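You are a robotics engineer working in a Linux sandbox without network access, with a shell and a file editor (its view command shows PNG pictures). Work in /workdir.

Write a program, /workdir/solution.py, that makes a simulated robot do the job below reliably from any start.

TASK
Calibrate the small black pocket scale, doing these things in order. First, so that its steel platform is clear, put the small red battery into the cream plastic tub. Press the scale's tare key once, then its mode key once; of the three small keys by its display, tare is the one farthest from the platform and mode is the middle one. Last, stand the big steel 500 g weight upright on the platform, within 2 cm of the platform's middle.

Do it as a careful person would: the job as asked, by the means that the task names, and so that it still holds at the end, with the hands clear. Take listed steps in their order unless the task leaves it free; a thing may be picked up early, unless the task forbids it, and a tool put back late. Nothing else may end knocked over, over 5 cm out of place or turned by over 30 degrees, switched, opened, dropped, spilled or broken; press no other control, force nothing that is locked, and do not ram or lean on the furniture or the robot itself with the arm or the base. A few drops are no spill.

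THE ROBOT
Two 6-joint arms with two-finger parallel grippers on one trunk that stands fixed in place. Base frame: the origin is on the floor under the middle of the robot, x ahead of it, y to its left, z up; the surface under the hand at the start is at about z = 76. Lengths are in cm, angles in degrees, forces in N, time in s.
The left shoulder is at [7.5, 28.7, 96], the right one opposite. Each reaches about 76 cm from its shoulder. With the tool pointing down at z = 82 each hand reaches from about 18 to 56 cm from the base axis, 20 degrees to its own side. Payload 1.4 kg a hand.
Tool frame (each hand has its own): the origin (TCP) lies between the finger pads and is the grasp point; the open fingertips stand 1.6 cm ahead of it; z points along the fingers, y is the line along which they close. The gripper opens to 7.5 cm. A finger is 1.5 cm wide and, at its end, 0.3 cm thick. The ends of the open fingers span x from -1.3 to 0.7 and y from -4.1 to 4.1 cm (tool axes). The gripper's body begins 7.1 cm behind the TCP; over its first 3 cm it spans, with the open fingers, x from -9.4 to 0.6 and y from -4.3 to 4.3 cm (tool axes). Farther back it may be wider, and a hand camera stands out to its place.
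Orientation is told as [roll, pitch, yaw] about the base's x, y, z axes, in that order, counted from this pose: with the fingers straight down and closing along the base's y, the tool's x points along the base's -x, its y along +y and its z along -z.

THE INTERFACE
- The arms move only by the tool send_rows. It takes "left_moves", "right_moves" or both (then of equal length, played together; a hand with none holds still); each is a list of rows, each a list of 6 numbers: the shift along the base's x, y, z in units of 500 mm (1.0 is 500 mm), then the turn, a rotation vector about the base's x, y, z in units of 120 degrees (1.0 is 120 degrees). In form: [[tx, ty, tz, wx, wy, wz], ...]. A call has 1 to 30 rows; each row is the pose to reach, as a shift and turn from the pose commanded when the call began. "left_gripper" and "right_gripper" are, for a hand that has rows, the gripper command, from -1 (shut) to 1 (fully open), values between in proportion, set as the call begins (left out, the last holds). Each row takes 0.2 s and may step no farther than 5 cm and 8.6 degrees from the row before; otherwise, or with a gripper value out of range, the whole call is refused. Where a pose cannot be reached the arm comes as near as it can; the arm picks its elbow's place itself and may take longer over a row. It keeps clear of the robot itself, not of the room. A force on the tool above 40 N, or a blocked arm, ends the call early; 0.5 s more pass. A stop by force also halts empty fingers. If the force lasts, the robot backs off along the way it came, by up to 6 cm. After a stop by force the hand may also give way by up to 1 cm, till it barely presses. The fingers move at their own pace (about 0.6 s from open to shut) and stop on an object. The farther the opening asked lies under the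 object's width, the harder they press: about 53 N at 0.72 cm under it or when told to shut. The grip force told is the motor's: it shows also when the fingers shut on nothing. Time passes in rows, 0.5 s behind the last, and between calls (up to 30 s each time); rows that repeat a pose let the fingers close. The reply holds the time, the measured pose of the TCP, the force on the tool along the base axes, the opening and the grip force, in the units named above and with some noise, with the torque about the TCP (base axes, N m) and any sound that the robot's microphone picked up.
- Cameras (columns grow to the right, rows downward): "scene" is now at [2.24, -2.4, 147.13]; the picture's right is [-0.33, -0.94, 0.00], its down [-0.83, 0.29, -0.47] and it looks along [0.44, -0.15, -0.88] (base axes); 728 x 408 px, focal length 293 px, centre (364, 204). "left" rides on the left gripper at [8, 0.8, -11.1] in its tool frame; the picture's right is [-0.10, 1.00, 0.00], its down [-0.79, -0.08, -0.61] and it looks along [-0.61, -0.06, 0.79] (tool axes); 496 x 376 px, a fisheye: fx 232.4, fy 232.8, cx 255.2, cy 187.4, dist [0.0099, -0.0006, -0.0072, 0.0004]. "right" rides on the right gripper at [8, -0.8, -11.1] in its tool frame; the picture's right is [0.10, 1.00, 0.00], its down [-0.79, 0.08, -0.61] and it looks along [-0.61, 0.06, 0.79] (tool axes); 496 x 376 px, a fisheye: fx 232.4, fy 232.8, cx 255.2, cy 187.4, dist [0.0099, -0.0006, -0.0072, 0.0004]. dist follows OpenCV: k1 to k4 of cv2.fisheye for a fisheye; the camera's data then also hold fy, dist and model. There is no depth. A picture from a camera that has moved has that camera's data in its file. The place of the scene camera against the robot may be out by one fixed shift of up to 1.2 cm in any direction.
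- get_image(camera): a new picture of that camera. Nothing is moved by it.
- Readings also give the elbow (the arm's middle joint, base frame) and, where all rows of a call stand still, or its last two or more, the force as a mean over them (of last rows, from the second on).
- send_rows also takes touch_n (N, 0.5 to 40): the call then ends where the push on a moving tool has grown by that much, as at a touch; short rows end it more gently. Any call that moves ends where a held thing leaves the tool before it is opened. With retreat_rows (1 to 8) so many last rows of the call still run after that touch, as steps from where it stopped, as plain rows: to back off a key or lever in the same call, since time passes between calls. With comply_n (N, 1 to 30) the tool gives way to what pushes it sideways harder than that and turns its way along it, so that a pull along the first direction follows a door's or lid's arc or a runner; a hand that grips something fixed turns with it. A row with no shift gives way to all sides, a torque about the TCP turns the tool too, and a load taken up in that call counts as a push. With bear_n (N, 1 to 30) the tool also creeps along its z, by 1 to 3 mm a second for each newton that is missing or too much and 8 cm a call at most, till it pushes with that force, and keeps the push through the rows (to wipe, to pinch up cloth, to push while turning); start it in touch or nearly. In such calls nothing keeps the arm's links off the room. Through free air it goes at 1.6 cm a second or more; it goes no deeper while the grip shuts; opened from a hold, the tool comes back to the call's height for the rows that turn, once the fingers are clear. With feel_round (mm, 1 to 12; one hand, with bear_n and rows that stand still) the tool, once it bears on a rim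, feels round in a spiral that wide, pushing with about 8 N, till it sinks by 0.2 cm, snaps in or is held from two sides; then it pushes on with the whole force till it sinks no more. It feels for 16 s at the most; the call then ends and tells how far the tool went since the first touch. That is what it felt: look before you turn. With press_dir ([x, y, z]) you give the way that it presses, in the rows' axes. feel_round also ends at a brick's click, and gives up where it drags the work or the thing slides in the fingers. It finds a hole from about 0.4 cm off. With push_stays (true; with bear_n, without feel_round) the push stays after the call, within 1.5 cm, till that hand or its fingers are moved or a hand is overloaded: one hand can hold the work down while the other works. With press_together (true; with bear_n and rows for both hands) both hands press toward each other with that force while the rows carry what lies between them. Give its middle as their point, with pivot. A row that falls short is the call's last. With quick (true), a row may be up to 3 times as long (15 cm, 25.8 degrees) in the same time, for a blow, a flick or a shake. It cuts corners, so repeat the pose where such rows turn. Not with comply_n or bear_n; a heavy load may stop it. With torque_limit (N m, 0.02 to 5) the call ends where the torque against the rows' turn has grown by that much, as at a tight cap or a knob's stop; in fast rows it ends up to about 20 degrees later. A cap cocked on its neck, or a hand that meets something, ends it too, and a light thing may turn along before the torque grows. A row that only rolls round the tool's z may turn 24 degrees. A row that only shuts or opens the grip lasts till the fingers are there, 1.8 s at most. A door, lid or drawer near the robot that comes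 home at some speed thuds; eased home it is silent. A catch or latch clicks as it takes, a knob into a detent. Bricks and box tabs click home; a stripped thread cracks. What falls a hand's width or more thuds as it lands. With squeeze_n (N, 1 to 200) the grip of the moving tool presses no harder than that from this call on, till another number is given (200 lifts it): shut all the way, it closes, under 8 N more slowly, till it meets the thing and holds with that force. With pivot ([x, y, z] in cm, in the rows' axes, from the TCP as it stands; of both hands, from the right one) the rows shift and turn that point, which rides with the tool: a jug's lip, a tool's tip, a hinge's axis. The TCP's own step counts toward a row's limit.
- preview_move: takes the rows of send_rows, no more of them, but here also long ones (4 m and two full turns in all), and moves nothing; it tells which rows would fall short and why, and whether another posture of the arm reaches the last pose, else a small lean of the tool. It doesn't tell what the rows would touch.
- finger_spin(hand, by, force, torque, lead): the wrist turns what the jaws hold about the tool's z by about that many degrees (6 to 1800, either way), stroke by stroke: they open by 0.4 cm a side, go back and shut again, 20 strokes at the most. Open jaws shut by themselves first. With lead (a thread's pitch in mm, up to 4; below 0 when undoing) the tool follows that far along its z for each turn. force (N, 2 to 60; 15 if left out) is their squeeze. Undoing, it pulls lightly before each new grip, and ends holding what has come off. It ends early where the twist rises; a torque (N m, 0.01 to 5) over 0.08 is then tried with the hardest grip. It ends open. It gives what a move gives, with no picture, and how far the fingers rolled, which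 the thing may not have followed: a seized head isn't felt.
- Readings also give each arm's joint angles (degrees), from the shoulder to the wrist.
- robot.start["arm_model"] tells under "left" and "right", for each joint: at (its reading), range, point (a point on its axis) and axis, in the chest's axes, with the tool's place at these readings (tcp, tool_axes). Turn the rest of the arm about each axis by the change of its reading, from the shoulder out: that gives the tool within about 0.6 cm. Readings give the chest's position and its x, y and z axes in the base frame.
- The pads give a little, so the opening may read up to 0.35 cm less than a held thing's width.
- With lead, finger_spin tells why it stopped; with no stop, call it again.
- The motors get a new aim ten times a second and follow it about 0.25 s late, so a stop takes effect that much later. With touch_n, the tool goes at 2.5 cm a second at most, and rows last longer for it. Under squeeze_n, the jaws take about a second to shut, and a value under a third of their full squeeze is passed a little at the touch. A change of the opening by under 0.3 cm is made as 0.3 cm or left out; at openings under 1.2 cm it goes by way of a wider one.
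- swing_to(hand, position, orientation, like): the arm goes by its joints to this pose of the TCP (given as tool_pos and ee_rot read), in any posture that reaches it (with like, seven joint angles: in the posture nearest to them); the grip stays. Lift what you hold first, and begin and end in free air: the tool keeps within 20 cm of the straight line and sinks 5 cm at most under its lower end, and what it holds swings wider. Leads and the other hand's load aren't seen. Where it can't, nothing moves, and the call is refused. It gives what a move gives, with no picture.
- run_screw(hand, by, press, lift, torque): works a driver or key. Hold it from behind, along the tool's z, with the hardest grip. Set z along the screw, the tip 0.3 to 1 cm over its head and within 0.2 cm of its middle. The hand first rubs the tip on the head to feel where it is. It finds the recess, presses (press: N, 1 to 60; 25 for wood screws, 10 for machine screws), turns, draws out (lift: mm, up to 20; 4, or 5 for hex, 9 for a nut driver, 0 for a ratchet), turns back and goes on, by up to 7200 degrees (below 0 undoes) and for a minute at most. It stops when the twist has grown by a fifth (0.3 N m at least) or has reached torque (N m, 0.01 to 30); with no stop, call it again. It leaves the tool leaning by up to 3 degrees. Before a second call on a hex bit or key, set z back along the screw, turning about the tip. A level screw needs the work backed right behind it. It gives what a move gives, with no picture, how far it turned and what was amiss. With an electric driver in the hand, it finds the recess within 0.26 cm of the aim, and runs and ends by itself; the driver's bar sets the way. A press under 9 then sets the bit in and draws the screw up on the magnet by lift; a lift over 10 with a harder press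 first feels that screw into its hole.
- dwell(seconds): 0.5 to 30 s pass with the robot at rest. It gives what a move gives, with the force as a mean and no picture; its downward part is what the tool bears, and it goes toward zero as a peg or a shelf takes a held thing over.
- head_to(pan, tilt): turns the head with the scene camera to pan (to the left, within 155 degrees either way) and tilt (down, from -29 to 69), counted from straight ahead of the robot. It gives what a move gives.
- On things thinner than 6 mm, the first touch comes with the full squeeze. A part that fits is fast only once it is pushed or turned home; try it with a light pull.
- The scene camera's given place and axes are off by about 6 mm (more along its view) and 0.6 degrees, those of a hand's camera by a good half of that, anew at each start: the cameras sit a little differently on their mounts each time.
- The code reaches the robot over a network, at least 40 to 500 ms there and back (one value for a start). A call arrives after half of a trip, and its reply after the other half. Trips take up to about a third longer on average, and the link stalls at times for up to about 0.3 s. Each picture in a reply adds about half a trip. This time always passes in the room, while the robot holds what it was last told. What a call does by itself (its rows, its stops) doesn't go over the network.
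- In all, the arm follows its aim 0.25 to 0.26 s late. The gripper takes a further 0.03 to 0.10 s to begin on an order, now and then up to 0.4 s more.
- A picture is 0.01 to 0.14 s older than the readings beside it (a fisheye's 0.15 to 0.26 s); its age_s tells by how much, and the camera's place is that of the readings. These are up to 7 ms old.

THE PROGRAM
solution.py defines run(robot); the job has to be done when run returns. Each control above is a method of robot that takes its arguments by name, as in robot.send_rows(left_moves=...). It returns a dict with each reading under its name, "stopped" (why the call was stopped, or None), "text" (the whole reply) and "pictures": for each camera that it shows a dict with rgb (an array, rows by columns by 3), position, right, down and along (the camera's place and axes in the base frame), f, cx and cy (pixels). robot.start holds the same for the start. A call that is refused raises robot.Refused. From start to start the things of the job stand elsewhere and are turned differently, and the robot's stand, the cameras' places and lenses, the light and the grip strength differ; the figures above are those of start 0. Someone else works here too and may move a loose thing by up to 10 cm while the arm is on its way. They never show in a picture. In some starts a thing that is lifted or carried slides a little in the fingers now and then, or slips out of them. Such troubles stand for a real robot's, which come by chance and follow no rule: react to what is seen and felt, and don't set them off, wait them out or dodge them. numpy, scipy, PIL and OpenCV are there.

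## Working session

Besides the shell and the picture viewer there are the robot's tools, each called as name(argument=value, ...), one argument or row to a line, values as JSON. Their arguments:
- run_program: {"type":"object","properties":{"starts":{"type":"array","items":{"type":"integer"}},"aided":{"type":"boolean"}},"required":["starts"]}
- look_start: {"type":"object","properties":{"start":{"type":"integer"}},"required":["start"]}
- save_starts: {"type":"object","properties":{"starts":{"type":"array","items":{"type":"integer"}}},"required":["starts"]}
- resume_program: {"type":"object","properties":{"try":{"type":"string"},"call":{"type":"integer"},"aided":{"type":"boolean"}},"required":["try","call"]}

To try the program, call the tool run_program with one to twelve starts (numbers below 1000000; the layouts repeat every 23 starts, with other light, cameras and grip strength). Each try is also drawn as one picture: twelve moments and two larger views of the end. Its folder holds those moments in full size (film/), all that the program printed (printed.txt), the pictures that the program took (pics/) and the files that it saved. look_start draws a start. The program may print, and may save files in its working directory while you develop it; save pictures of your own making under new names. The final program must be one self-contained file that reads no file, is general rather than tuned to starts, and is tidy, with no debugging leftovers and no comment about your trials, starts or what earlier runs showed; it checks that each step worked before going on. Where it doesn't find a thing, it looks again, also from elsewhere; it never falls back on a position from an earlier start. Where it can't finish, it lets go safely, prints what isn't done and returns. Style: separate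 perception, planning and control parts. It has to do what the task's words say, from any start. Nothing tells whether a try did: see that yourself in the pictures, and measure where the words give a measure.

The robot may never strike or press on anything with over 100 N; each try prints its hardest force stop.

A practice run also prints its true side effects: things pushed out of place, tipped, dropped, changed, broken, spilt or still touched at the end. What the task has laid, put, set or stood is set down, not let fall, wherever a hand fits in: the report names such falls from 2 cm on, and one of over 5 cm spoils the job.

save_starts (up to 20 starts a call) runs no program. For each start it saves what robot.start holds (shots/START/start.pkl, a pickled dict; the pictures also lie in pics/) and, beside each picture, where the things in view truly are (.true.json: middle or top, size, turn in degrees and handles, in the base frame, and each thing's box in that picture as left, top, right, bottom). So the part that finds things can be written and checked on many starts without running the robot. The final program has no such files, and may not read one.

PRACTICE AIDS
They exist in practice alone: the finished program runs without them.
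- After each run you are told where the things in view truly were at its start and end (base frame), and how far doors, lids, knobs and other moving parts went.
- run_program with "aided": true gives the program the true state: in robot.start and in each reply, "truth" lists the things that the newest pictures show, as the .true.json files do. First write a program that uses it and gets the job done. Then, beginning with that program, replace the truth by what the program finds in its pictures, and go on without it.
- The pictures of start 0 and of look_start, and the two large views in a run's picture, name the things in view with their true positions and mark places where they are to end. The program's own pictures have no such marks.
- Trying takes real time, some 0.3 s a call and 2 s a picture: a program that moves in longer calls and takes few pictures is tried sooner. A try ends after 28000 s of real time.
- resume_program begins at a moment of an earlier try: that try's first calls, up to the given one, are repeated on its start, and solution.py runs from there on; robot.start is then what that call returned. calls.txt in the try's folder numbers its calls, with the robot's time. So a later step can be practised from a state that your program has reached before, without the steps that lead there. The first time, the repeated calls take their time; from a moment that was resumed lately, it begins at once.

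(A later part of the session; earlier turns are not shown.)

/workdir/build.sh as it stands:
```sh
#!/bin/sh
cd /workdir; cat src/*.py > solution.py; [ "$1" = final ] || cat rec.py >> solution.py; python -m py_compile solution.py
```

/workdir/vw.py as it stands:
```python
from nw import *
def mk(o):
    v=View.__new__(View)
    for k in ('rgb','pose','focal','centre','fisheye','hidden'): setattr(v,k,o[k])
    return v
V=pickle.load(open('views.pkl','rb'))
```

```bash
cd /workdir; cat src/20_kin.py src/30_hand.py
```

```text
# ----------------------------------------------------------------------------------------------
# Planning: how the hand should stand for each piece of work
# ----------------------------------------------------------------------------------------------

HOVER = 9.0                # how far above its work a hand waits and travels
BATTERY_OPENING, WEIGHT_OPENING = 2.6, 6.6
BATTERY_GRIP = 0.25        # the height of the fingertips' edge above the battery's underside
WEIGHT_GRIP = 1.2          # and above the weight's foot
TUB_RELEASE = 1.6          # and above the table, as the battery is let go in the tub
TUB_VIEW = 16.0            # from this much higher, the hand's camera sees the tub's floor
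CARRY = 1.7                # how far above the table or the platform the weight is carried
KEY_EDGE = np.array([0.82, 0.0, 1.50])    # tool frame: where leaning fingers touch a key


class Kinematics:
    """One arm's six joints: turn and lift of the shoulder, elbow, and three in the wrist."""
    JOINTS = [0, 1, 3, 4, 5, 6]
    COMFORT = np.radians([20, 20, 40, 20, 25, 20])

    def __init__(self, start, side):
        model = start["arm_model"][side]
        chest = np.array(start["chest position"], float), np.array(start["chest axes"], float).T
        self.home = np.radians(model["at"])[self.JOINTS]
        self.limits = np.radians(model["range"])[self.JOINTS].T
        self.points = placed(chest, model["point"])[self.JOINTS]
        self.axes = unit((np.array(model["axis"]) @ chest[1].T)[self.JOINTS])
        tool_axes = Rotation.from_matrix(np.array(model["tool_axes"]).T).as_matrix()
        self.tool = composed(chest, (np.array(model["tcp"], float), tool_axes))
        self.shoulder = self.points[0]

    def chain(self, joints):
        """The tool's pose, a point on each joint's axis, and these axes."""
        link, points, axes = (np.zeros(3), np.eye(3)), [], []
        for point, axis, angle in zip(self.points, self.axes, joints - self.home):
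            points.append(placed(link, point))
            axes.append(link[1] @ axis)
            turn = rotation(axis * angle)
            link = composed(link, (point - turn @ point, turn))
        return composed(link, self.tool), np.array(points), np.array(axes)

    def pose(self, joints):
        return self.chain(joints)[0]

    def solve(self, pose, seed):
        """The joint angles near seed that give a pose, and whether they do."""
        joints, weight = np.array(seed), 20
        for _ in range(30):
            tool, points, axes = self.chain(joints)
            error = np.r_[pose[0] - tool[0], weight * rotation_vector(pose[1] @ tool[1].T)]
            if np.linalg.norm(error) < 2e-3:
                return joints, True
            slope = np.c_[np.cross(axes, tool[0] - points), weight * axes]
            step = np.linalg.solve(slope @ slope.T + 0.3 * np.eye(6), slope @ error)
            joints = np.clip(joints + step * min(1, 0.4 / abs(step).max()), *self.limits)
        return joints, False

    def reach(self, pose):
        """As solve, but from a plain posture that faces the pose."""
        seed = self.home * [1, 1, 1, 1, 1, 0]
        turn = bearing(pose[0] - self.shoulder) - bearing(self.points[3] - self.shoulder)
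        seed[0] += self.axes[0, 2] * wrapped(turn)
        return self.solve(pose, seed)

    def strain(self, pose):
        """Grows as a pose takes the joints near their limits, and is infinite out of reach."""
        joints, reached = self.reach(pose)
        margins = np.minimum(joints - self.limits[0], self.limits[1] - joints)
        return 4 * (np.maximum(1 - margins / self.COMFORT, 0) ** 2).sum() if reached else np.inf


@dataclass
class Obstacle:
    """An upright box with rounded corners; with no half lengths, a cylinder."""
    pose: tuple
    radius: float
    height: float
    half: tuple = (0.0, 0.0)

    def distance(self, points):
        local = within(self.pose, points)
        beside = np.linalg.norm(np.maximum(abs(local[:, :2]) - self.half, 0), axis=1) - self.radius
        return np.maximum(beside, local[:, 2] - self.height).min()


def clearance(points, obstacles):
    return min((obstacle.distance(points) for obstacle in obstacles), default=np.inf)


@dataclass
class Posture:
    """Fingers that lean by pitch towards the heading yaw, and by roll to its left."""
    yaw: float
    pitch: float
    roll: float
    cost: float

    @property
    def axes(self):
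        lean = rotation([self.roll, 0, 0]) @ rotation([0, -self.pitch, 0])
        return turned_by(self.yaw) @ lean @ FINGERS_DOWN

    def pose(self, place, tool_point=TIP_EDGE):
        """The tool's pose that puts one of its points at a place."""
        return place - self.axes @ tool_point, self.axes


def lean_of(axes):
    """The pitch of a tool with these axes."""
    return np.arctan2(-axes[2, 0], -axes[2, 2])


def postures(yaw, turns, pitches, rolls=None):
    """Every mix of some angles, each of which is given as {degrees: cost}."""
    return [Posture(yaw + np.radians(turn), np.radians(pitch), np.radians(roll), a + b + c)
            for (turn, a), (pitch, b), (roll, c)
            in product(turns.items(), pitches.items(), (rolls or {0: 0}).items())]


def best_posture(arm, choices, place, rise, opening, obstacles):
    """An arm's cheapest posture for working at a place and rising from it, with its full cost."""
    best = replace(choices[0], cost=np.inf)
    stretch = ground_distance(place, arm.kinematics.shoulder) / 20
    for choice in sorted(choices, key=lambda posture: posture.cost):
        pose = choice.pose(place)
        crowding = max(2.0 - clearance(placed(pose, hand_points(opening)), obstacles), 0)
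        cost = choice.cost + stretch + 2 * crowding ** 2
        if cost < best.cost:
            cost += max(arm.kinematics.strain(raised(pose, height)) for height in (0, rise))
        if cost < best.cost and arm.has_room(pose):
            best = replace(choice, cost=cost)
    return best


FREE_TURNS = {turn: abs(turn) / 100 for turn in range(-90, 91, 15)}
WEIGHT_PITCHES = {20: 0, 12: 0.3, 27: 0.3, 34: 0.8, 41: 2.0}


def viewing_pose(arm, posture, place):
    """A pose from which the camera sees well all round a place; in this posture, if that suits."""
    turns = {turn: abs(turn) / 100 for turn in range(-180, 180, 30)}
    choices = [replace(posture, cost=0.0), *postures(posture.yaw, turns, {20: 2.0, 30: 2.3})]
    poses = [choice.pose(place + HOVER * UP - 3.0 * heading(choice.yaw)) for choice in choices]
    costs = [choice.cost + arm.kinematics.strain(pose) for choice, pose in zip(choices, poses)]
    return poses[np.argmin(costs)]


def battery_posture(arm, battery, scale, obstacles):
    """Fingers that close across the battery, from either end."""
    choices = postures(bearing(battery.axis), {0: 0, 180: 0},
                       {10: 0, 0: 0.3, 18: 0.2, 26: 0.6, 34: 1.5, -10: 1.5},
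                       {0: 0, -8: 1.2, 8: 1.2, -16: 3, 16: 3})
    if not over_scale(scale, battery.middle):
        obstacles = obstacles + [scale_obstacle(scale)]
    return best_posture(arm, choices, battery.middle, HOVER, BATTERY_OPENING, obstacles)


def battery_grasp(battery, posture):
    """The tool's pose round the battery, with the posture turned to the battery's axis."""
    yaw = posture.yaw + wrapped(bearing(battery.axis) - posture.yaw, np.pi)
    edge = battery.middle - 0.35 * heading(yaw) + (BATTERY_GRIP - BATTERY_RADIUS) * UP
    return replace(posture, yaw=yaw).pose(edge)


def clear_of_keys(scale, grasp):
    """Whether the fingertips may rest on what is under the battery without touching a key."""
    keys = Obstacle((placed(scale, KEYS["mode"]), scale[1]), 0.0, 0.3, KEY_ROW_HALF)
    fingers = np.vstack([*finger_points(BATTERY_OPENING), *finger_points(2 * BATTERY_RADIUS)])
    return keys.distance(placed(raised(grasp, -0.5), fingers)) > 0.5


def tub_posture(arm, tub, obstacles):
    """The wedge of the fingers upright, as it fits best into the tub."""
    choices = postures(bearing(tub - arm.kinematics.shoulder), FREE_TURNS, {22: 0, 15: 0.5, 29: 0.5, 8: 1.5, 36: 1.5})
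    return best_posture(arm, choices, tub + TUB_RELEASE * UP, TUB_VIEW, BATTERY_OPENING, obstacles)


def key_posture(arm, scale, obstacles):
    """Shut fingers that lean along the row of keys, so that only one narrow edge touches."""
    choices = postures(bearing(scale[1][:, 0]), {0: 0, -12: 0.6, 12: 0.6, -24: 2, 24: 2, 180: 0.5},
                       {30: 0, 24: 0.7, 36: 0.7, 20: 1.5})
    return best_posture(arm, choices, placed(scale, KEYS["mode"]), HOVER, 0.0, obstacles)


def platform_posture(arm, scale, obstacles, pitch=None):
    """A posture for the weight on the platform; a weight in the hand tells how the fingers lean."""
    pitches = WEIGHT_PITCHES if pitch is None else {np.degrees(pitch): 0}
    choices = postures(bearing(scale[1][:, 0]), {**FREE_TURNS, 180: 1.0}, pitches)
    place = placed(scale, PLATFORM) + WEIGHT_GRIP * UP
    return best_posture(arm, choices, place, HOVER, WEIGHT_OPENING, obstacles)


def weight_postures(arm, weight, scale, obstacles):
    """Postures for taking the weight and for setting it down; they lean alike to keep it upright."""
    pairs = []
    for pitch, cost in WEIGHT_PITCHES.items():
        choices = postures(bearing(weight - arm.kinematics.shoulder), FREE_TURNS, {pitch: cost})
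        taking = best_posture(arm, choices, weight + WEIGHT_GRIP * UP, HOVER, WEIGHT_OPENING,
                              obstacles + [scale_obstacle(scale)])
        pairs.append((taking, platform_posture(arm, scale, obstacles, taking.pitch)))
    return min(pairs, key=lambda pair: pair[0].cost + pair[1].cost)


def weight_grasp(weight, posture):
    """The tool's pose that lays the fingers' pads along the weight's wall."""
    return posture.pose(weight - 0.55 * heading(posture.yaw) + WEIGHT_GRIP * UP)


def beside_platform(scale, weight):
    """The place beside the scale from which the weight crosses to the platform, clear of the keys."""
    side = np.copysign(SCALE_HALF[1] + WEIGHT_RADIUS + 3.0, within(scale, weight)[1])
    return at_height(placed(scale, PLATFORM + [0, side, 0]), weight[2])


def first_lift(scale, weight):
    """How high the weight is lifted: over the scale only if that may be in its way."""
    beside = abs(within(scale, weight)[1]) > SCALE_HALF[1] + WEIGHT_RADIUS + 2.0
    return CARRY if beside or over_scale(scale, weight) else CARRY + SCALE_TOP


def next_leg(scale, foot):
    """The next short shift of the carried weight, or None once it hangs over the platform's middle."""
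    way = placed(scale, PLATFORM) + CARRY * UP - foot
    if way[2] > 0.6:
        return way[2] * UP
    return way * min(1, 3.8 / np.linalg.norm(way)) if np.hypot(*way[:2]) > 0.5 else None


def scale_obstacle(scale):
    return Obstacle(scale, 1.0, SCALE_TOP, SCALE_HALF - 1.0)


# ----------------------------------------------------------------------------------------------
# Control: one arm
# ----------------------------------------------------------------------------------------------

class Hand:
    """One arm with its gripper and camera.

    The joints read a few degrees off: every close sight of the level scale corrects these offsets,
    and all poses here are the corrected ones. Friction holds each joint behind its command by its
    dead band, so the rows lead each joint by as much while it moves.
    """
    DEAD_BAND = np.radians([0.2, 0.7, 0.4, 0.3, 0.15, 0.15])
    STIFFNESS = np.array([8000, 8000, 8000, 3000, 1500, 1500])    # N cm per radian
    OFFSET_SHARE = np.array([0.0, 0.4, 0.5, 1.0, 1.0, 0.0])
    SHOULDER, ELBOW, FINE_JOINTS = 1, 2, [1, 3, 4]
    ROW_SHIFT, ROW_TURN = 2.0, np.radians(4.0)

    def __init__(self, robot, side):
        self.robot, self.side = robot, side
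        self.kinematics = Kinematics(robot.start, side)
        self.offsets = np.zeros(6)
        self.clicks = 0
        self.least_opening = 0.0           # while it holds a thing, a narrower opening means a slip
        self._read(robot.start)
        picture = robot.start["pictures"][side]
        self.told_mount = relative(self.pose, camera_pose(picture))
        self.mount, self.mount_score = self.told_mount, 0.0
        self._view(picture)

    @property
    def pose(self):
        return self.kinematics.pose(self.joints + self.offsets)

    @property
    def tip(self):
        return placed(self.pose, TIP_EDGE)

    @property
    def has_slipped(self):
        return self.least_opening > 0 and self.opening < self.least_opening

    def _read(self, reply):
        angles = Rotation.from_euler("xyz", reply[f"{self.side}_ee_rot"], degrees=True)
        pose = np.array(reply[f"{self.side}_tool_pos"], float), angles.as_matrix() @ FINGERS_DOWN
        seed = np.radians(reply[f"{self.side}_joint angles"])[Kinematics.JOINTS]
        self.joints = self.kinematics.solve(pose, seed)[0]
        self.opening = reply[f"{self.side}_width"]
        self._listen(reply)

    def _listen(self, reply):
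        self.clicks += "click" in str(reply.get("heard"))

    def _rows(self, commands):
        """The robot's rows for commands that are given as joint angles."""
        start, rows = self.kinematics.pose(self.joints), []
        low, high = self.kinematics.limits
        for position, axes in map(self.kinematics.pose, np.clip(commands, low + 0.02, high - 0.02)):
            turn = np.degrees(rotation_vector(axes @ start[1].T))
            rows.append(np.r_[(position - start[0]) / 50, turn / 120].tolist())
        return {f"{self.side}_moves": rows}

    def _send(self, commands, **options):
        try:
            reply = self.robot.send_rows(**self._rows(commands), **options)
        except self.robot.Refused as refusal:
            raise Trouble(f"a move was refused: {refusal}") from refusal
        self._read(reply)
        if reply["stopped"] or "out of reach" in reply["text"]:
            raise Trouble(f"the {self.side} arm stopped short: {reply['stopped'] or 'out of reach'}")
        if self.has_slipped:
            raise Trouble(f"what the {self.side} hand held has slipped")

    def _led(self, path):
        """Commands that take the joints along a path and leave no pull on them at its end."""
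        commands, lead = [], np.zeros(6)
        for last, joints in zip([self.joints, *path], path):
            lead = np.clip(lead + 20 * (joints - last), -self.DEAD_BAND, self.DEAD_BAND)
            commands.append(joints + lead)
        return [*commands, commands[-1], path[-1]]

    def has_room(self, pose):
        """Whether the arm keeps well clear of the robot's own body at a pose."""
        inwards = unit((self.kinematics.shoulder - pose[0]) * [1, 1, 0])
        joints, _ = self.kinematics.reach((pose[0] + 3.0 * inwards, pose[1]))
        if joints[self.ELBOW] < np.radians(130):
            return True
        return "body" not in self.robot.preview_move(**self._rows([joints - self.offsets]))["text"]

    def move(self, target, step=ROW_SHIFT):
        """Go straight to a pose, setting off and arriving gently."""
        start, first = self.pose, self.joints + self.offsets
        last, reached = self.kinematics.reach(target)
        if not reached:
            raise Trouble(f"the {self.side} hand cannot reach {np.round(target[0]).tolist()}")
        turn = max(abs(last - first).max(), np.linalg.norm(rotation_vector(target[1] @ start[1].T)))
        count = int(max(np.linalg.norm(target[0] - start[0]) / step, turn / self.ROW_TURN)) + 2

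        def waypoint(share):
            seed = first + share * (last - first)
            pose = start[0] + share * (target[0] - start[0]), self.kinematics.pose(seed)[1]
            return self.kinematics.solve(pose, seed)[0]

        if count > 28:
            self.move(self.kinematics.pose(waypoint(0.5)), step)
            self.move(target, step)
        else:
            shares = (1 - np.cos(np.linspace(0, np.pi, count + 1)[1:])) / 2
            self._send(self._led([waypoint(share) - self.offsets for share in shares]))

    def rise(self, z, step=ROW_SHIFT):
        """Go straight up till the fingertips are at least at this height."""
        for _ in range(2):
            if self.tip[2] < z - 0.7:
                self.move(raised(self.pose, z - self.tip[2]), step)

    def levers(self, point):
        """How a point that rides on the hand shifts for a turn of each joint."""
        _, points, axes = self.kinematics.chain(self.joints + self.offsets)
        return np.cross(axes, point - points)

    def sinking_way(self, point):
        """How a point shifts for each cm that it sinks by the shoulder alone."""
        lever = self.levers(point)[self.SHOULDER]
        return lever / -lever[2]

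    def nudge(self, point, shift, by_shoulder=True):
        """Shift a point finely. The fewer joints have to break loose for it, the truer it goes.

        Without the shoulder, the point ends elsewhere on the same sinking way.
        """
        levers, change = self.levers(point), np.zeros(6)
        change[self.FINE_JOINTS] = np.linalg.solve(levers[self.FINE_JOINTS].T, shift)
        change[self.SHOULDER] *= by_shoulder
        change[abs(change) * np.linalg.norm(levers, axis=1) < 0.03] = 0
        self._send(self._led([self.joints + share * change for share in (0.3, 0.7, 1.0)]))

    def give(self, point):
        """How far the joints' commands turn for each newton down at a point, and none sideways."""
        return -self.levers(point)[:, 2] / self.STIFFNESS

    def bear(self, point, newtons):
        """Press down harder at a point that is in touch; below 0, take up a load there."""
        self._send([self.joints + share * newtons * self.give(point) for share in (0.3, 0.7, 1, 1)])

    def tap(self, point, gap, newtons):
        """Sink a point across a small gap, press briefly, and lift off again, all in one move."""
        sink = np.eye(6)[self.SHOULDER] / -self.levers(point)[self.SHOULDER, 2]
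        lead = np.sign(sink) * self.DEAD_BAND
        touching = self.joints + (gap + 0.1) * sink + lead
        lifted = self.joints - 1.2 * sink
        shares = [0, 0, 0.2, 0.55, 1, 1, 0.3] if newtons < 10 else [0, 0, 0.15, 0.4, 0.7, 1, 0.65, 0.3]
        pressing = [touching + share * newtons * self.give(point) for share in shares]
        self._send([*pressing, self.joints, lifted - lead, lifted - lead, lifted])

    def lower_till_borne(self, most):
        """Sink in small steps till the hand no longer follows. Tells whether that came to pass."""
        floor = self.tip[2] - most
        while (before := self.tip[2]) > floor:
            self.move(raised(self.pose, -0.45))
            if before - self.tip[2] < 0.15:
                return True
        return False

    def rest(self, **options):
        self._send([self.joints] * 5, **options)

    def grip(self, opening, squeeze=200):
        command = float(np.clip(2 * opening / FULL_OPENING - 1, -1, 1))
        self.rest(squeeze_n=squeeze, **{f"{self.side}_gripper": command})

    def look(self):
        """A new picture from this hand. The camera's pose in it gives the joints most finely."""
        reply = self.robot.get_image(camera=self.side)
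        picture = reply["pictures"][self.side]
        self._listen(reply)
        tool = composed(camera_pose(picture), relative(self.told_mount, (np.zeros(3), np.eye(3))))
        self.joints = self.kinematics.solve(tool, self.joints)[0]
        return self._view(picture)

    def _view(self, picture):
        """The best picture of the open fingers shows how the camera really sits on the hand."""
        if self.opening > FULL_OPENING - 0.3:
            view = View(picture, composed(self.pose, self.told_mount))
            fingers = find_fingers(view, self.pose, self.opening)
            if fingers.score > max(self.mount_score, 0.55):
                self.mount, self.mount_score = relative(fingers.pose, view.pose), fingers.score
        view = View(picture, composed(self.pose, self.mount))
        view.hide_own_hand(self.pose, self.opening)
        return view

    def hide_in(self, view):
        """Mark what this arm hides from the head's camera."""
        tool, points, _ = self.kinematics.chain(self.joints + self.offsets)
        view.hide(placed(tool, np.vstack([*finger_points(self.opening), GRIPPER_BODY])), 1)
        view.hide(placed(tool, CAMERA_BODY), 1)
        for ends in zip(points[1:], [*points[2:], placed(tool, GRIPPER_BODY.mean(0))]):
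            view.hide(np.vstack([end + 2.5 * CUBE for end in ends]), 1)

    def level(self, view, scale):
        """Correct the joints' offsets so that the scale stands level on the table in this view."""
        seen = relative(self.pose, scale)
        for _ in range(2):
            tool, _, axes = self.kinematics.chain(self.joints + self.offsets)
            scale = composed(tool, seen)
            platform, normal = placed(scale, PLATFORM), scale[1][:, 2]
            slope = np.c_[np.cross(axes, normal)[:, :2], self.levers(platform)[:, 2]].T
            error = np.r_[-normal[:2], TABLE_Z + SCALE_TOP - platform[2]]
            self.offsets += self.OFFSET_SHARE * (np.linalg.pinv(slope * self.OFFSET_SHARE) @ error)
        view.pose = composed(self.pose, self.mount)
        return composed(self.pose, seen)
```

```bash
cd /workdir; cat src/40_job.py; cat knock.py; cat t56.py
```

```text
def inspect(hand, posture, place):
    """A picture of a place from a hand's camera."""
    hand.move(viewing_pose(hand, posture, place))
    return hand.look()


def come_down(hand, aim, stages):
    """Lower a hand towards the pose that aim finds anew in each picture, and give that pose.

    A stage is a height above the pose, with the misses allowed there sideways and in height.
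    """
    target = aim()
    for height, sideways, upwards in stages:
        hand.move(raised(target, height), step=1.2)
        for _ in range(8):
            target = aim()
            miss = raised(target, height)[0] - hand.pose[0]
            if np.hypot(*miss[:2]) < sideways and abs(miss[2]) < upwards:
                break
            if np.hypot(*miss[:2]) > 3:
                raise Trouble("the thing under the hand has been moved")
            if np.linalg.norm(miss) < 0.8:
                hand.nudge(hand.pose[0], miss)
            else:
                hand.move(raised(target, height), step=0.7)
        else:
            raise Trouble("the hand does not settle over its work")
    return target


def line_up_with_key(hand, key_frame):
    """Bring the edge of the shut fingertips just over the middle of a key, and give its height.

    key_frame finds the key anew in each picture. The edge is kept on the line along which the
    shoulder alone lowers it onto the key.
    """
    clicks = hand.clicks
    for _ in range(30):
        frame, edge = key_frame(), placed(hand.pose, KEY_EDGE)
        height, way = max(within(frame, edge)[2], 0), hand.sinking_way(edge)
        landing = within(frame, edge + height * way) * [1, 1, 0]
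        on_line = abs(landing[0]) < 0.08 + 0.15 * max(height - 0.35, 0) and abs(landing[1]) < 0.22
        if hand.clicks > clicks:
            raise Trouble("a key has clicked early")
        if np.linalg.norm(landing) > 3:
            raise Trouble("the scale has been moved")
        if on_line and height < 0.4:
            return height
        if on_line:
            hand.nudge(edge, (height - 0.28) * way)
        elif height < 0.08 + 0.6 * np.linalg.norm(landing):
            hand.nudge(edge, -0.5 * way)
        else:
            hand.nudge(edge, -frame[1] @ landing, by_shoulder=False)
    raise Trouble("the fingertips do not settle over the key")


def press_key(hand, key_frame):
    """Tap a key, harder each time, till its click is heard."""
    clicks = hand.clicks
    for newtons in (6.5, 9.0, 13.0, 20.0):
        gap = line_up_with_key(hand, key_frame)
        hand.tap(placed(hand.pose, KEY_EDGE), gap, newtons)
        if hand.clicks > clicks:
            return
    raise Trouble("the key does not click")


# ----------------------------------------------------------------------------------------------
# Control: the job
# ----------------------------------------------------------------------------------------------

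@dataclass
class Grip:
    """How a thing is held."""
    around: float          # the opening with which the fingers go round it and leave it
    least: float           # the openings between which they have it as they should
    most: float
    squeeze: float
    newtons: float         # what it weighs


GRIPS = {"battery": Grip(BATTERY_OPENING, 0.5, 1.4, 20, 0.1),
         "weight": Grip(WEIGHT_OPENING, 3.5, 4.2, 200, 4.9)}


@dataclass
class Load:
    """A thing in a hand."""
    name: str
    hand: Hand
    foot: np.ndarray       # the middle of its underside, in the tool's frame
    home: np.ndarray       # where that was as the thing was taken
    axes: np.ndarray       # and the tool's axes then

    @property
    def place(self):
        return placed(self.hand.pose, self.foot)


class Job:
    """The steps, and what is known of the things. A place that is None has to be sought."""
    ATTEMPTS = 8
    PARKED = {"left": (26, 32, 101), "right": (26, -32, 101)}
    ASIDE = {"left": (18, 48, 101), "right": (18, -48, 101)}
    VIEWPOINTS = [(0, PARKED),
                  (-35, {**PARKED, "right": (18, -14, 101)}),
                  (35, {**PARKED, "left": (18, 14, 101)})]
    TRAVEL_Z = TABLE_Z + HOVER

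    def __init__(self, robot):
        self.robot = robot
        self.hands = [Hand(robot, side) for side in self.PARKED]
        self.places = dict.fromkeys(("scale", "battery", "tub", "weight"))
        self.misses = {name: [] for name in self.places}
        self.sighted = set()               # what a hand's camera has found in the present attempt
        self.lifted = set()
        self.load = None
        self.clicks_before = {}

    def attempt(self, step):
        """Do a step, trying again after trouble. Tells whether it got done."""
        for _ in range(self.ATTEMPTS):
            self.sighted.clear()
            try:
                self.recover()
                step()
                return True
            except Trouble as trouble:
                print(f"Trouble: {trouble}.")
        return False

    def recover(self):
        """Let go of a load that has slipped, and lift the empty hands clear of the things."""
        load = self.load
        if load and load.hand.has_slipped:
            load.hand.least_opening, ground = 0.0, at_height(load.place, TABLE_Z)
            self.places[load.name] = (
                replace(self.places["battery"], red_middle=ground) if load.name == "battery" else ground)
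            load.hand.rest()
            if load.hand.opening > GRIPS[load.name].least / 2:
                load.hand.lower_till_borne(4.5)
            self.let_go()
        for hand in self.hands:
            if not hand.least_opening:
                hand.rise(self.TRAVEL_Z, step=1.2)

    def finish(self):
        """Put back what is still held, and take the hands away."""
        self.put_back()
        for hand in self.hands:
            self.park(hand)

    # Looking

    def park(self, hand, spots=PARKED):
        spot = np.array(spots[hand.side], float)
        if np.linalg.norm(hand.pose[0] - spot) > 4:
            hand.rise(self.TRAVEL_Z)
            hand.move((spot, FINGERS_DOWN))

    def survey(self, pan, spots):
        """Look over the table with the head for the things whose places are not known."""
        self.put_back()
        for hand in self.hands:
            self.park(hand, spots)
        self.robot.head_to(pan=pan, tilt=58)
        view = View(self.robot.get_image(camera="scene")["pictures"]["scene"])
        for hand in self.hands:
            hand.hide_in(view)
        places = self.places
        if places["scale"] is None:
            places["scale"] = spot_scale(view, self.misses["scale"])
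        if places["scale"] is not None:
            for name, match in (("tub", match_tub), ("weight", match_weight)):
                if places[name] is None:
                    places[name] = spot_beside(view, match, places["scale"], self.misses[name])
            if places["battery"] is None:
                places["battery"] = find_battery(view, places["scale"], places["scale"][0], 28)

    def seek(self, *names):
        """Look for things whose places are not known, from one viewpoint after another."""
        first = max(sum(len(self.misses[name]) for name in names) - 1, 0)
        for index in range(first, first + len(self.VIEWPOINTS)):
            if any(self.places[name] is None for name in names):
                self.survey(*self.VIEWPOINTS[index % len(self.VIEWPOINTS)])

    def need(self, *names):
        self.seek(*names)
        for name in names:
            if self.places[name] is None:
                raise Trouble(f"the {name} is not to be seen")
        return [self.places[name] for name in names]

    def forget(self, name, reason):
        """Give up the place of a thing, so that it is sought anew, and rather elsewhere."""
        self.misses[name].append(self.places[name])
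        self.places[name] = None
        raise Trouble(f"the {name} is {reason}")

    def note(self, name, found):
        """Keep what a close look has found. A thing that was in sight just now gets a second look."""
        if found is None and name in self.sighted:
            raise Trouble(f"the {name} is lost from sight")
        if found is None:
            self.forget(name, "not where it was last seen")
        self.sighted.add(name)
        self.places[name] = found
        return found

    def see(self, name, find, view):
        return self.note(name, find(view, self.places[name]))

    def glimpse_scale(self, hand, view, least_visible=0.3, weight=None):
        """The scale's pose or None, with the weight's foot at this place if it is in the way."""
        clear = view if weight is None else view.without(weight_body(weight))
        scale = find_scale(clear, self.places["scale"], least_visible)
        if scale is not None and np.linalg.norm(scale[0] - view.pose[0]) < 30:
            scale = hand.level(view, scale)
        return scale

    def see_scale(self, hand, view, least_visible=0.3, weight=None):
        return self.note("scale", self.glimpse_scale(hand, view, least_visible, weight))

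    def obstacles(self, *names):
        sizes = {"tub": (TUB_RADIUS, TUB_HEIGHT), "weight": (WEIGHT_RADIUS, WEIGHT_HEIGHT)}
        return [Obstacle((self.places[name], np.eye(3)), *sizes[name])
                for name in names if self.places[name] is not None]

    # Hands and their loads

    def choose(self, name, plan, hand=None):
        """The best hand for the work on a thing, and its postures. The other hand makes way."""
        def cost(option):
            arm, chosen = option
            at_hand = ground_distance(arm.pose[0], self.places["scale"][0]) < 9
            return sum(posture.cost for posture in chosen) - 0.5 * at_hand

        hand, chosen = min(((arm, plan(arm)) for arm in ([hand] if hand else self.hands)), key=cost)
        if not np.isfinite(sum(posture.cost for posture in chosen)):
            self.forget(name, "out of reach")
        for other in self.hands:
            if other is not hand:
                crowded = ground_distance(self.PARKED[other.side], self.places["scale"][0]) < 20
                self.park(other, self.ASIDE if crowded else self.PARKED)
        return hand, *chosen

    def take(self, name, hand, foot):
        """Shut the fingers round a thing and take up its weight."""
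        grip = GRIPS[name]
        hand.grip(0.0, grip.squeeze)
        if not grip.least < hand.opening < grip.most:
            hand.grip(grip.around)
            raise Trouble(f"the fingers did not get the {name}")
        self.load = Load(name, hand, within(hand.pose, foot) * [1, 0, 1], foot, hand.pose[1])
        self.lifted.add(name)
        hand.least_opening = grip.least
        hand.bear(foot, -grip.newtons)

    def let_go(self, opening=None):
        load, self.load = self.load, None
        load.hand.least_opening = 0.0
        load.hand.grip(opening or GRIPS[load.name].around)

    def set_down(self):
        """Lower the load till it stands, hand its weight over, and let go."""
        load = self.load
        if not load.hand.lower_till_borne(4.5):
            raise Trouble(f"nothing bears the {load.name} where it should")
        load.hand.bear(load.place, 0.7 * GRIPS[load.name].newtons)
        self.let_go()

    def put_back(self):
        load = self.load
        if load:
            for height in (max(load.place[2] - load.home[2], 2.0), 2.0):
                load.hand.move((load.home + height * UP - load.axes @ load.foot, load.axes), step=1.2)
            self.set_down()

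    # The battery

    def clear_platform(self):
        if not self.load and "battery" in self.lifted and self.battery_is_in_tub():
            return
        self.need("scale", "tub")
        if not self.load:
            self.take_battery()
        hand = self.load.hand
        self.put_into_tub(hand)
        if not self.battery_is_in_tub(hand):
            raise Trouble("the battery does not show in the tub")

    def tub_plan(self, arm):
        return [tub_posture(arm, self.places["tub"], self.obstacles("weight"))]

    def take_battery(self):
        if self.misses["battery"]:
            self.seek("battery")
        scale = self.places["scale"]
        battery = self.places["battery"] or Battery(placed(scale, PLATFORM), scale[1][:, 0], 0.0)
        self.places["battery"] = battery

        def plan(arm):
            return [battery_posture(arm, self.places["battery"], self.places["scale"], self.obstacles("tub", "weight")),
                    *self.tub_plan(arm)]

        def sight(view):
            known = self.places["battery"]
            found = self.note("battery", find_battery(view, self.places["scale"], known.middle, 16))
            found.cap_ahead += known.cap_ahead * (found.axis @ known.axis) ** 3
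            return battery_grasp(found, posture)

        def aim():
            view = hand.look()
            self.places["scale"] = self.glimpse_scale(hand, view) or self.places["scale"]
            return sight(view)

        hand, posture, _ = self.choose("battery", plan)
        hand.grip(FULL_OPENING)
        view = inspect(hand, posture, placed(scale, SCALE_TOP * UP))
        self.see_scale(hand, view, 0.7)
        if not over_scale(scale, battery.middle):
            view = inspect(hand, posture, battery.middle)
        sight(view)
        hand, posture, _ = self.choose("battery", plan, hand)
        hand.move(raised(battery_grasp(self.places["battery"], posture), HOVER - 2))
        hand.grip(BATTERY_OPENING)
        grasp = come_down(hand, aim, [(3.5, 1.0, 1.0), (1.2, 0.35, 0.4)])
        if clear_of_keys(self.places["scale"], grasp):
            hand.move(raised(grasp, 0.3), step=0.5)
            hand.lower_till_borne(1.6)
        else:
            come_down(hand, aim, [(0.0, 0.5, 0.14)])
        self.take("battery", hand, self.places["battery"].middle - BATTERY_RADIUS * UP)

    def put_into_tub(self, hand):
        def aim():
            return posture.pose(self.see("tub", find_tub, hand.look()) + TUB_RELEASE * UP)

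        hand.rise(self.TRAVEL_Z, step=1.2)
        hand, posture = self.choose("tub", self.tub_plan, hand)
        hand.move(posture.pose(at_height(self.places["tub"], self.TRAVEL_Z + 2)))
        target = come_down(hand, aim, [(8.0, 1.5, 1.0), (5.8, 0.35, 0.5)])
        hand.move(target, step=0.8)
        if np.linalg.norm(hand.pose[0] - target[0]) > 1.0:
            raise Trouble("the hand did not get into the tub")
        self.let_go(1.9)
        hand.move(raised(target, 6.0), step=1.0)

    def battery_is_in_tub(self, hand=None):
        _, tub = self.need("scale", "tub")
        hand, posture = self.choose("tub", self.tub_plan, hand)
        hand.move(posture.pose(tub + (TUB_RELEASE + TUB_VIEW) * UP))
        view = hand.look()
        return battery_in_tub(view, self.see("tub", find_tub, view))

    # The keys

    def press(self, name):
        """Press a key, unless its click has been heard already."""
        def plan(arm):
            return [key_posture(arm, self.places["scale"], self.obstacles("tub", "weight"))]

        def key_frame():
            scale = self.see_scale(hand, hand.look())
            return placed(scale, KEYS[name]), scale[1]

        clicks = sum(hand.clicks for hand in self.hands)
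        if clicks > self.clicks_before.setdefault(name, clicks):
            return
        scale, = self.need("scale")
        hand, posture = self.choose("scale", plan)
        if hand.mount_score < 0.9:
            hand.grip(FULL_OPENING)
        self.see_scale(hand, inspect(hand, posture, scale[0]), 0.7)
        if not hand.mount_score:
            raise Trouble("the hand's camera does not show the fingers clearly")
        hand, posture = self.choose("scale", plan, hand)
        hand.grip(0.0)
        come_down(hand, lambda: posture.pose(key_frame()[0], KEY_EDGE), [(3.0, 1.0, 1.0), (1.0, 1.0, 0.5)])
        press_key(hand, key_frame)

    # The weight

    def stand_weight(self):
        if not self.load and "weight" in self.lifted and self.weight_is_on_platform():
            return
        self.need("scale")
        if not self.load:
            self.take_weight()
        hand = self.load.hand
        self.put_onto_platform(hand)
        if not self.weight_is_on_platform(hand):
            raise Trouble("the weight does not stand on the platform's middle")

    def take_weight(self):
        def plan(arm):
            return weight_postures(arm, self.places["weight"], self.places["scale"], self.obstacles("tub"))

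        def sight(view):
            on_scale = over_scale(scale, self.places["weight"])
            find = find_weight_on_scale if on_scale else find_weight_on_table
            return weight_grasp(self.see("weight", find, view), posture)

        scale, weight = self.need("scale", "weight")
        hand, posture, placing = self.choose("weight", plan)
        hand.grip(FULL_OPENING)
        scale = self.see_scale(hand, inspect(hand, placing, placed(scale, PLATFORM + 1.5 * UP)), weight=weight)
        sight(inspect(hand, posture, weight + 3 * UP))
        hand, posture, _ = self.choose("weight", plan, hand)
        hand.grip(WEIGHT_OPENING)
        grasp = come_down(hand, lambda: sight(hand.look()), [(HOVER, 1.5, 1.5), (5.8, 0.4, 0.6)])
        hand.move(grasp, step=1.2)
        weight = self.places["weight"]
        self.take("weight", hand, weight)
        hand.move(raised(hand.pose, first_lift(scale, weight)), step=0.8)

    def watch_weight(self):
        """A picture from the hand with the weight, in which it shows whether that has slid down."""
        load = self.load
        view = load.hand.look()
        slide = weight_slide(view, load.place)
        if slide > 0.6:
            load.foot = within(load.hand.pose, load.place - slide * UP)
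        return view

    def put_onto_platform(self, hand):
        """Carry the weight low, and over the scale's edge in short legs with a look before each."""
        load, scale = self.load, self.places["scale"]
        hand, posture = self.choose(
            "scale", lambda arm: [platform_posture(arm, scale, self.obstacles("tub"), lean_of(load.axes))], hand)
        if ground_distance(load.place, placed(scale, PLATFORM)) > 10:
            self.watch_weight()
            foot = at_height(load.place, load.home[2] + first_lift(scale, load.place))
            hand.move(posture.pose(beside_platform(scale, foot), load.foot), step=1.2)
        for _ in range(15):
            leg = next_leg(self.see_scale(hand, self.watch_weight(), weight=load.place), load.place)
            if leg is None:
                break
            hand.move(posture.pose(load.place + leg, load.foot), step=1.0)
        else:
            raise Trouble("the weight does not settle over the platform")
        self.places["weight"] = placed(self.places["scale"], PLATFORM)
        hand.move(posture.pose(self.places["weight"] + 0.7 * UP, load.foot), step=0.5)
        self.set_down()
        hand.move((hand.pose[0] + 3.0 * UP - 4.0 * heading(posture.yaw), hand.pose[1]), step=1.0)
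        hand.rise(self.TRAVEL_Z + SCALE_TOP + 1)

    def weight_is_on_platform(self, hand=None):
        scale, = self.need("scale")
        hand, posture = self.choose("scale", lambda arm: [platform_posture(arm, scale, [])], hand)
        view = inspect(hand, posture, placed(scale, PLATFORM + 1.5 * UP))
        platform = placed(self.see_scale(hand, view, weight=placed(scale, PLATFORM)), PLATFORM)
        weight = find_weight_on_scale(view, platform)
        if weight is None:
            return False
        self.places["weight"] = weight
        return ground_distance(weight, platform) < 1.5


def run(robot):
    job = Job(robot)
    steps = [("putting the battery into the tub", job.clear_platform),
             ("pressing the tare key", partial(job.press, "tare")),
             ("pressing the mode key", partial(job.press, "mode")),
             ("standing the weight on the platform", job.stand_weight)]
    while steps and job.attempt(steps[0][1]):
        steps.pop(0)
    undone = [name for name, _ in steps] + ([] if job.attempt(job.finish) else ["taking the hands away"])
    print("Not done: " + ", ".join(undone) + "." if undone else "The job is done.")
# ---- dev: knock the weight over and look at it from many sides
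def run(robot):
    job = Job(robot); scale, w = job.need("scale", "weight")
    hand, posture, placing = job.choose("weight", lambda arm: weight_postures(arm, w, scale, []))
    scale = job.see_scale(hand, inspect(hand, placing, placed(scale, PLATFORM)))
    w = job.see("weight", find_weight_on_table, inspect(hand, posture, w + 3 * UP))
    rng = np.random.default_rng(int(abs(robot.start["right_tool_pos"][0] * 1000 + robot.start["left_tool_pos"][1] * 100)))
    while True:
        d = heading(rng.uniform(0, 2 * np.pi))
        if min(scale_obstacle(scale).distance(np.array([w + k * d])) for k in (-5, 4, 8, 10)) > 2.5: break
    hand.grip(0.0)
    hand.move(posture.pose(w - 4.5 * d + 10 * UP)); hand.move(posture.pose(w - 4.5 * d + 5.5 * UP), step=1)
    hand.move(posture.pose(w + 2.6 * d + 5.5 * UP), step=0.6)
    hand.rise(TABLE_Z + 10); hand.grip(FULL_OPENING)
    job.places["weight"] = w + 2 * d
    print("pushed", np.degrees(bearing(d)).round())
    AFTER(job, hand, posture, w + 5 * d)
def AFTER(job, hand, posture, p):
    for turn, pitch, up in ((0, 20, 3), (50, 20, 3), (-50, 20, 3), (0, 38, 3), (40, 38, 0), (-40, 12, 0)):
        try: inspect(hand, Posture(posture.yaw + np.radians(turn), np.radians(pitch), 0, 0), p + up * UP)
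        except Trouble as t: print(t)
    job.survey(*job.VIEWPOINTS[0])
from vw import *
import time
class Fk: pass
def handviews(run):
    G=replay(run,quiet=True); L=G['R'].log
    for i,v in G['views'].items():
        t=[t for t in L[i][2].get('truth',[]) if t['name']=='calibration weight']
        if t and t[0].get('tilt',0)>80: yield i,v,t[0]
if __name__=='__main__':
  ims=[]; F=[]
  for run in ('020_start14','020_start1/','019_start49'):
    for i,v,t in handviews(run):
        if run[:3]=='019' and i not in(95,111): continue
        w=np.array(t['centre'][:2]+[76.]); t0=time.time(); lk,f=find_fallen_weight(v,w+[2,-2,0]); p=f.pose
        F.append(dict(run=run,i=i,t=t,**{k:getattr(v,k) for k in ('rgb','pose','focal','centre','fisheye','hidden')}))
        print(run,i,'%.2f s%.2f v%.2f'%(lk,f.score,f.visible),p[0]+p[1][:,0]-t['centre'],round(np.degrees(bearing(p[1][:,0]))),t['yaw']+90,'%.1fs'%(time.time()-t0))
        ims.append(crop({'views':{i:v}},i,p[0]+p[1][:,0],54,2,[(placed(p,fallen_weight_outline().points),(255,0,0))]))
  save(ims,5); pickle.dump(F,open('fallen.pkl','wb'))
```

```bash
cd /workdir; ./build.sh; sed -i "s#'020_start1/'#'020_start1'#" t56.py; cat rec.py; cat rp.py; cat vw.py; cat zs.py; cat nw.py; ls runs | tail -8; timeout 500 python t56.py
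```

```text
# ---- development recorder
import pickle as _pk
class _Rec:
    def __init__(s,r): s._r=r; s.start=r.start; s.Refused=r.Refused; s.log=[('start',{},r.start)]
    def __getattr__(s,n):
        f=getattr(s._r,n)
        def g(**k):
            r=f(**k); s.log.append((n,k,r)); return r
        return g
    def note(s,tag,**k): s.log.append(('note',tag,k))
_run=run
def run(robot):
    r=_Rec(robot)
    try: _run(r)
    finally: _pk.dump(r.log,open('log.pkl','wb'))
"""offline replay: python rp.py RUN [from_call [to_call]]"""
import glob,pickle,sys,numpy as np,cv2
np.set_printoptions(precision=2,suppress=True,linewidth=220)
class Done(BaseException): pass
class Replay:
    class Refused(Exception): pass
    def __init__(s,log): s.log=[l for l in log if l[0]!='note']; s.start=log[0][2]; s.i=0; s.truth={t['name']:t for t in s.start.get('truth',[]) if t['name']!='battery' or t['centre'][2]>78}
    def __getattr__(s,n):
        def g(**k):
            s.i+=1
            if s.i>=len(s.log) or s.log[s.i][0]!=n: raise Done(f'{s.i} {n}')
            r=s.log[s.i][2]
            for t in r.get('truth',[]):
                if t['name']!='battery' or 'battery' not in s.truth or t['size']==s.truth['battery']['size']: s.truth[t['name']]=t
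            if s.on: s.on(n,k,r)
            return r
        return g
def replay(run,lo=0,hi=10**9,src=None,quiet=False,moves=True):
    d=sorted(glob.glob(f'/workdir/runs/{run}*'))[0]; log=pickle.load(open(d+'/log.pkl','rb'))
    code=open(src or d+'/solution.py').read().split('# ---- development recorder')[0]
    import types; M=types.ModuleType('sol'); sys.modules['sol']=M; G=M.__dict__; exec(code,G); R=Replay(log); G['views']={}; G['R']=R; G['found']={}
    def P(*a):
        if lo<=R.i<=hi and not quiet: print(R.i,*a)
    def on(n,k,r):
        if n=='send_rows' and (r['stopped'] or r.get('heard')): P('  !!',r['stopped'],r.get('heard'))
    R.on=on; G['print']=lambda *a: quiet or print(R.i,'>>',*a)
    H=G['Hand']; cur={}
    def wrap(o,n,post):
        f=o[n] if isinstance(o,dict) else getattr(o,n)
        def g(*a,**k):
            r=f(*a,**k); post(r,*a,**k); return r
        o.__setitem__(n,g) if isinstance(o,dict) else setattr(o,n,g)
    tip=lambda h:G['placed'](h.pose,G['TIP_EDGE'])
    def looked(v,h): G['views'][R.i]=v; v.tool=h.pose; v.opening=h.opening; cur['h']=h
    wrap(H,'look',looked)
    if moves:
        wrap(H,'move',lambda r,h,t,*a,**k:P(h.side[0],'move',tip(h),'err',h.pose[0]-t[0]))
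        wrap(H,'nudge',lambda r,h,p,s,**k:P('  nudge',s,*k,r or ''))
        wrap(H,'bear',lambda r,h,p,f:P('  bear',f,tip(h)))
        hasattr(H,'tap') and wrap(H,'tap',lambda r,h,p,*a:P('  tap',*a))
        wrap(H,'grip',lambda r,h,o,*a,**k:P('  grip',o,h.opening))
    last={}
    def fo(r,*a,**k): last.setdefault('f',[]).append(r)
    wrap(G,'fit_outline',fo)
    def q():
        f=last.pop('f',[]); b=max(f,key=lambda x:x.score*(x.visible>.3),default=None)
        return '(n%d s%.2f v%.2f)'%(len(f),b.score,b.visible) if b else ''
    wrap(H,'look',lambda *a:last.pop('f',0))
    def rel(p): return None if p is None else p-tip(cur['h'])
    def fs(r,v,*a,**k):
        G['found'][R.i,'scale']=r
        if r is None: return P('   scale None',q())
        P('   scale',q(),r[0],'tilt %.1f'%np.degrees(np.arccos(min(1,r[1][2,2]))),'edge-tare',G['within'](r,G['placed'](cur['h'].pose,G['KEY_EDGE']))-G['KEYS']['tare'])
    wrap(G,'find_scale',fs)
    for n in ('tub','weight','weight_on_table','weight_on_scale'):
        def ft(r,v,*a,n=n,**k): G['found'][R.i,n]=r; P('   '+n,q(),r,'rel',rel(r))
        if 'find_'+n in G: wrap(G,'find_'+n,ft)
    if 'weight_slide' in G: wrap(G,'weight_slide',lambda r,*a:P('   slide %.2f'%r,q()))
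    def fb(r,v,*a,**k):
        G['found'][R.i,'battery']=r
        P('   battery',*((r.red_middle,round(np.degrees(G['bearing'](r.axis))),round(r.cap_ahead,1)) if r else (None,)))
    wrap(G,'find_battery',fb)
    try: G['run'](R)
    except Done as e: print('replay ended',e)
    return G
def sheet(G,idx,name='v/a.png',cols=3,k=1.0,mask=False):
    ims=[]
    for i in idx:
        v=G['views'][i]; im=v.rgb.copy()
        if mask: im[v.hidden]=im[v.hidden]//2+np.array([100,0,0],np.uint8)
        im=cv2.resize(im,None,fx=k,fy=k,interpolation=cv2.INTER_AREA); cv2.putText(im,str(i),(5,18),0,.6,(255,255,0),2); ims.append(im)
    while len(ims)%cols: ims.append(ims[0]*0)
    cv2.imwrite(name,np.vstack([np.hstack(ims[i:i+cols]) for i in range(0,len(ims),cols)])[...,::-1])
if __name__=='__main__':
    a=sys.argv; G=replay(a[1],*[int(x) for x in a[2:4]]); print('views',list(G['views']))
from nw import *
def mk(o):
    v=View.__new__(View)
    for k in ('rgb','pose','focal','centre','fisheye','hidden'): setattr(v,k,o[k])
    return v
V=pickle.load(open('views.pkl','rb'))
from rp import *
def crop(G,i,centre,half,k,marks=()):
    v=G['views'][i]; c=np.round(v.project(centre)); o=c-half; M=np.array([[k,0,-o[0]*k+(k-1)/2],[0,k,-o[1]*k+(k-1)/2]],float)
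    im=cv2.warpAffine(v.rgb,M,(2*half*k,2*half*k),flags=cv2.INTER_CUBIC)
    for pts,col in marks:
        for a in np.reshape(v.project(pts),(-1,2)): cv2.circle(im,tuple(np.round((a-o+.5)*k-.5).astype(int)),1,col,-1)
    cv2.putText(im,str(i),(5,18),0,.6,(255,255,0),2); return im
def scaleview(G,i,half=70,k=4,at='mid'):
    v=G['views'][i]; p=G['find_scale'](v,(G['found'][i,'scale'][0]*[1,1,0]+[0,0,76],G['turned_by'](G['bearing'](G['found'][i,'scale'][1][:,0]))),.3)
    pl=G['placed']; f=np.vstack([x[:15] for x in G['finger_points'](v.opening)])
    return crop(G,i,pl(p,[0,0,2]) if at=='mid' else pl(v.tool,G['TIP_EDGE']),half,k,[(pl(p,G['SCALE_OUTLINE'].points),(255,0,0)),(pl(v.tool,f),(0,255,0))])
def save(ims,cols=3):
    while len(ims)%cols: ims.append(ims[0]*0)
    cv2.imwrite('v/a.png',np.vstack([np.hstack(ims[i:i+cols]) for i in range(0,len(ims),cols)])[...,::-1])
from zs import *
import types
M=types.ModuleType('new'); sys.modules['new']=M; G2=M.__dict__; exec(''.join(open(f).read() for f in sorted(glob.glob('/workdir/src/*.py'))),G2)
globals().update({k:v for k,v in G2.items() if k[0]!='_' and k not in('run',)})
019_start47
019_start48
019_start49
019_start51
020_start1
020_start12
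020_start14
020_start18
020_start14 17 0.94 s0.97 v1.00 [-0.19 -0.21 -0.03] 159 157.0 0.8s
020_start14 19 1.05 s0.97 v1.00 [ 0.41 -0.48 -0.05] 159 157.0 0.8s
020_start14 21 1.12 s1.00 v1.00 [-0.21  0.12 -0.02] 159 157.0 0.7s
020_start14 23 1.05 s1.00 v1.00 [-0.23 -0.31  0.  ] 158 157.0 0.6s
020_start14 25 0.81 s0.79 v1.00 [ 0.24 -0.82 -0.04] -21 157.0 0.7s
020_start14 27 1.08 s0.97 v1.00 [-0.23  0.19 -0.03] 159 157.0 0.6s
020_start1 17 1.14 s0.97 v1.00 [ 0.07 -0.8  -0.01] -149 214.0 0.8s
020_start1 19 1.20 s0.97 v1.00 [ 0.18 -0.98 -0.02] -151 214.0 0.8s
020_start1 22 1.07 s0.97 v1.00 [ 0.43 -0.46 -0.01] -148 214.0 0.7s
020_start1 24 0.99 s0.97 v1.00 [-0.25 -0.73 -0.  ] -148 214.0 0.7s
020_start1 26 0.97 s0.74 v1.00 [ 0.09 -1.13 -0.01] 26 214.0 0.8s
020_start1 28 1.06 s0.97 v1.00 [ 0.21 -0.47 -0.  ] -147 214.0 0.8s
019_start49 95 0.94 s0.58 v1.00 [ 16.07 -16.86  -0.01] -97 -10.0 0.5s
019_start49 111 0.90 s0.97 v1.00 [-1.24 -1.19 -0.03] 162 -10.0 0.5s
```

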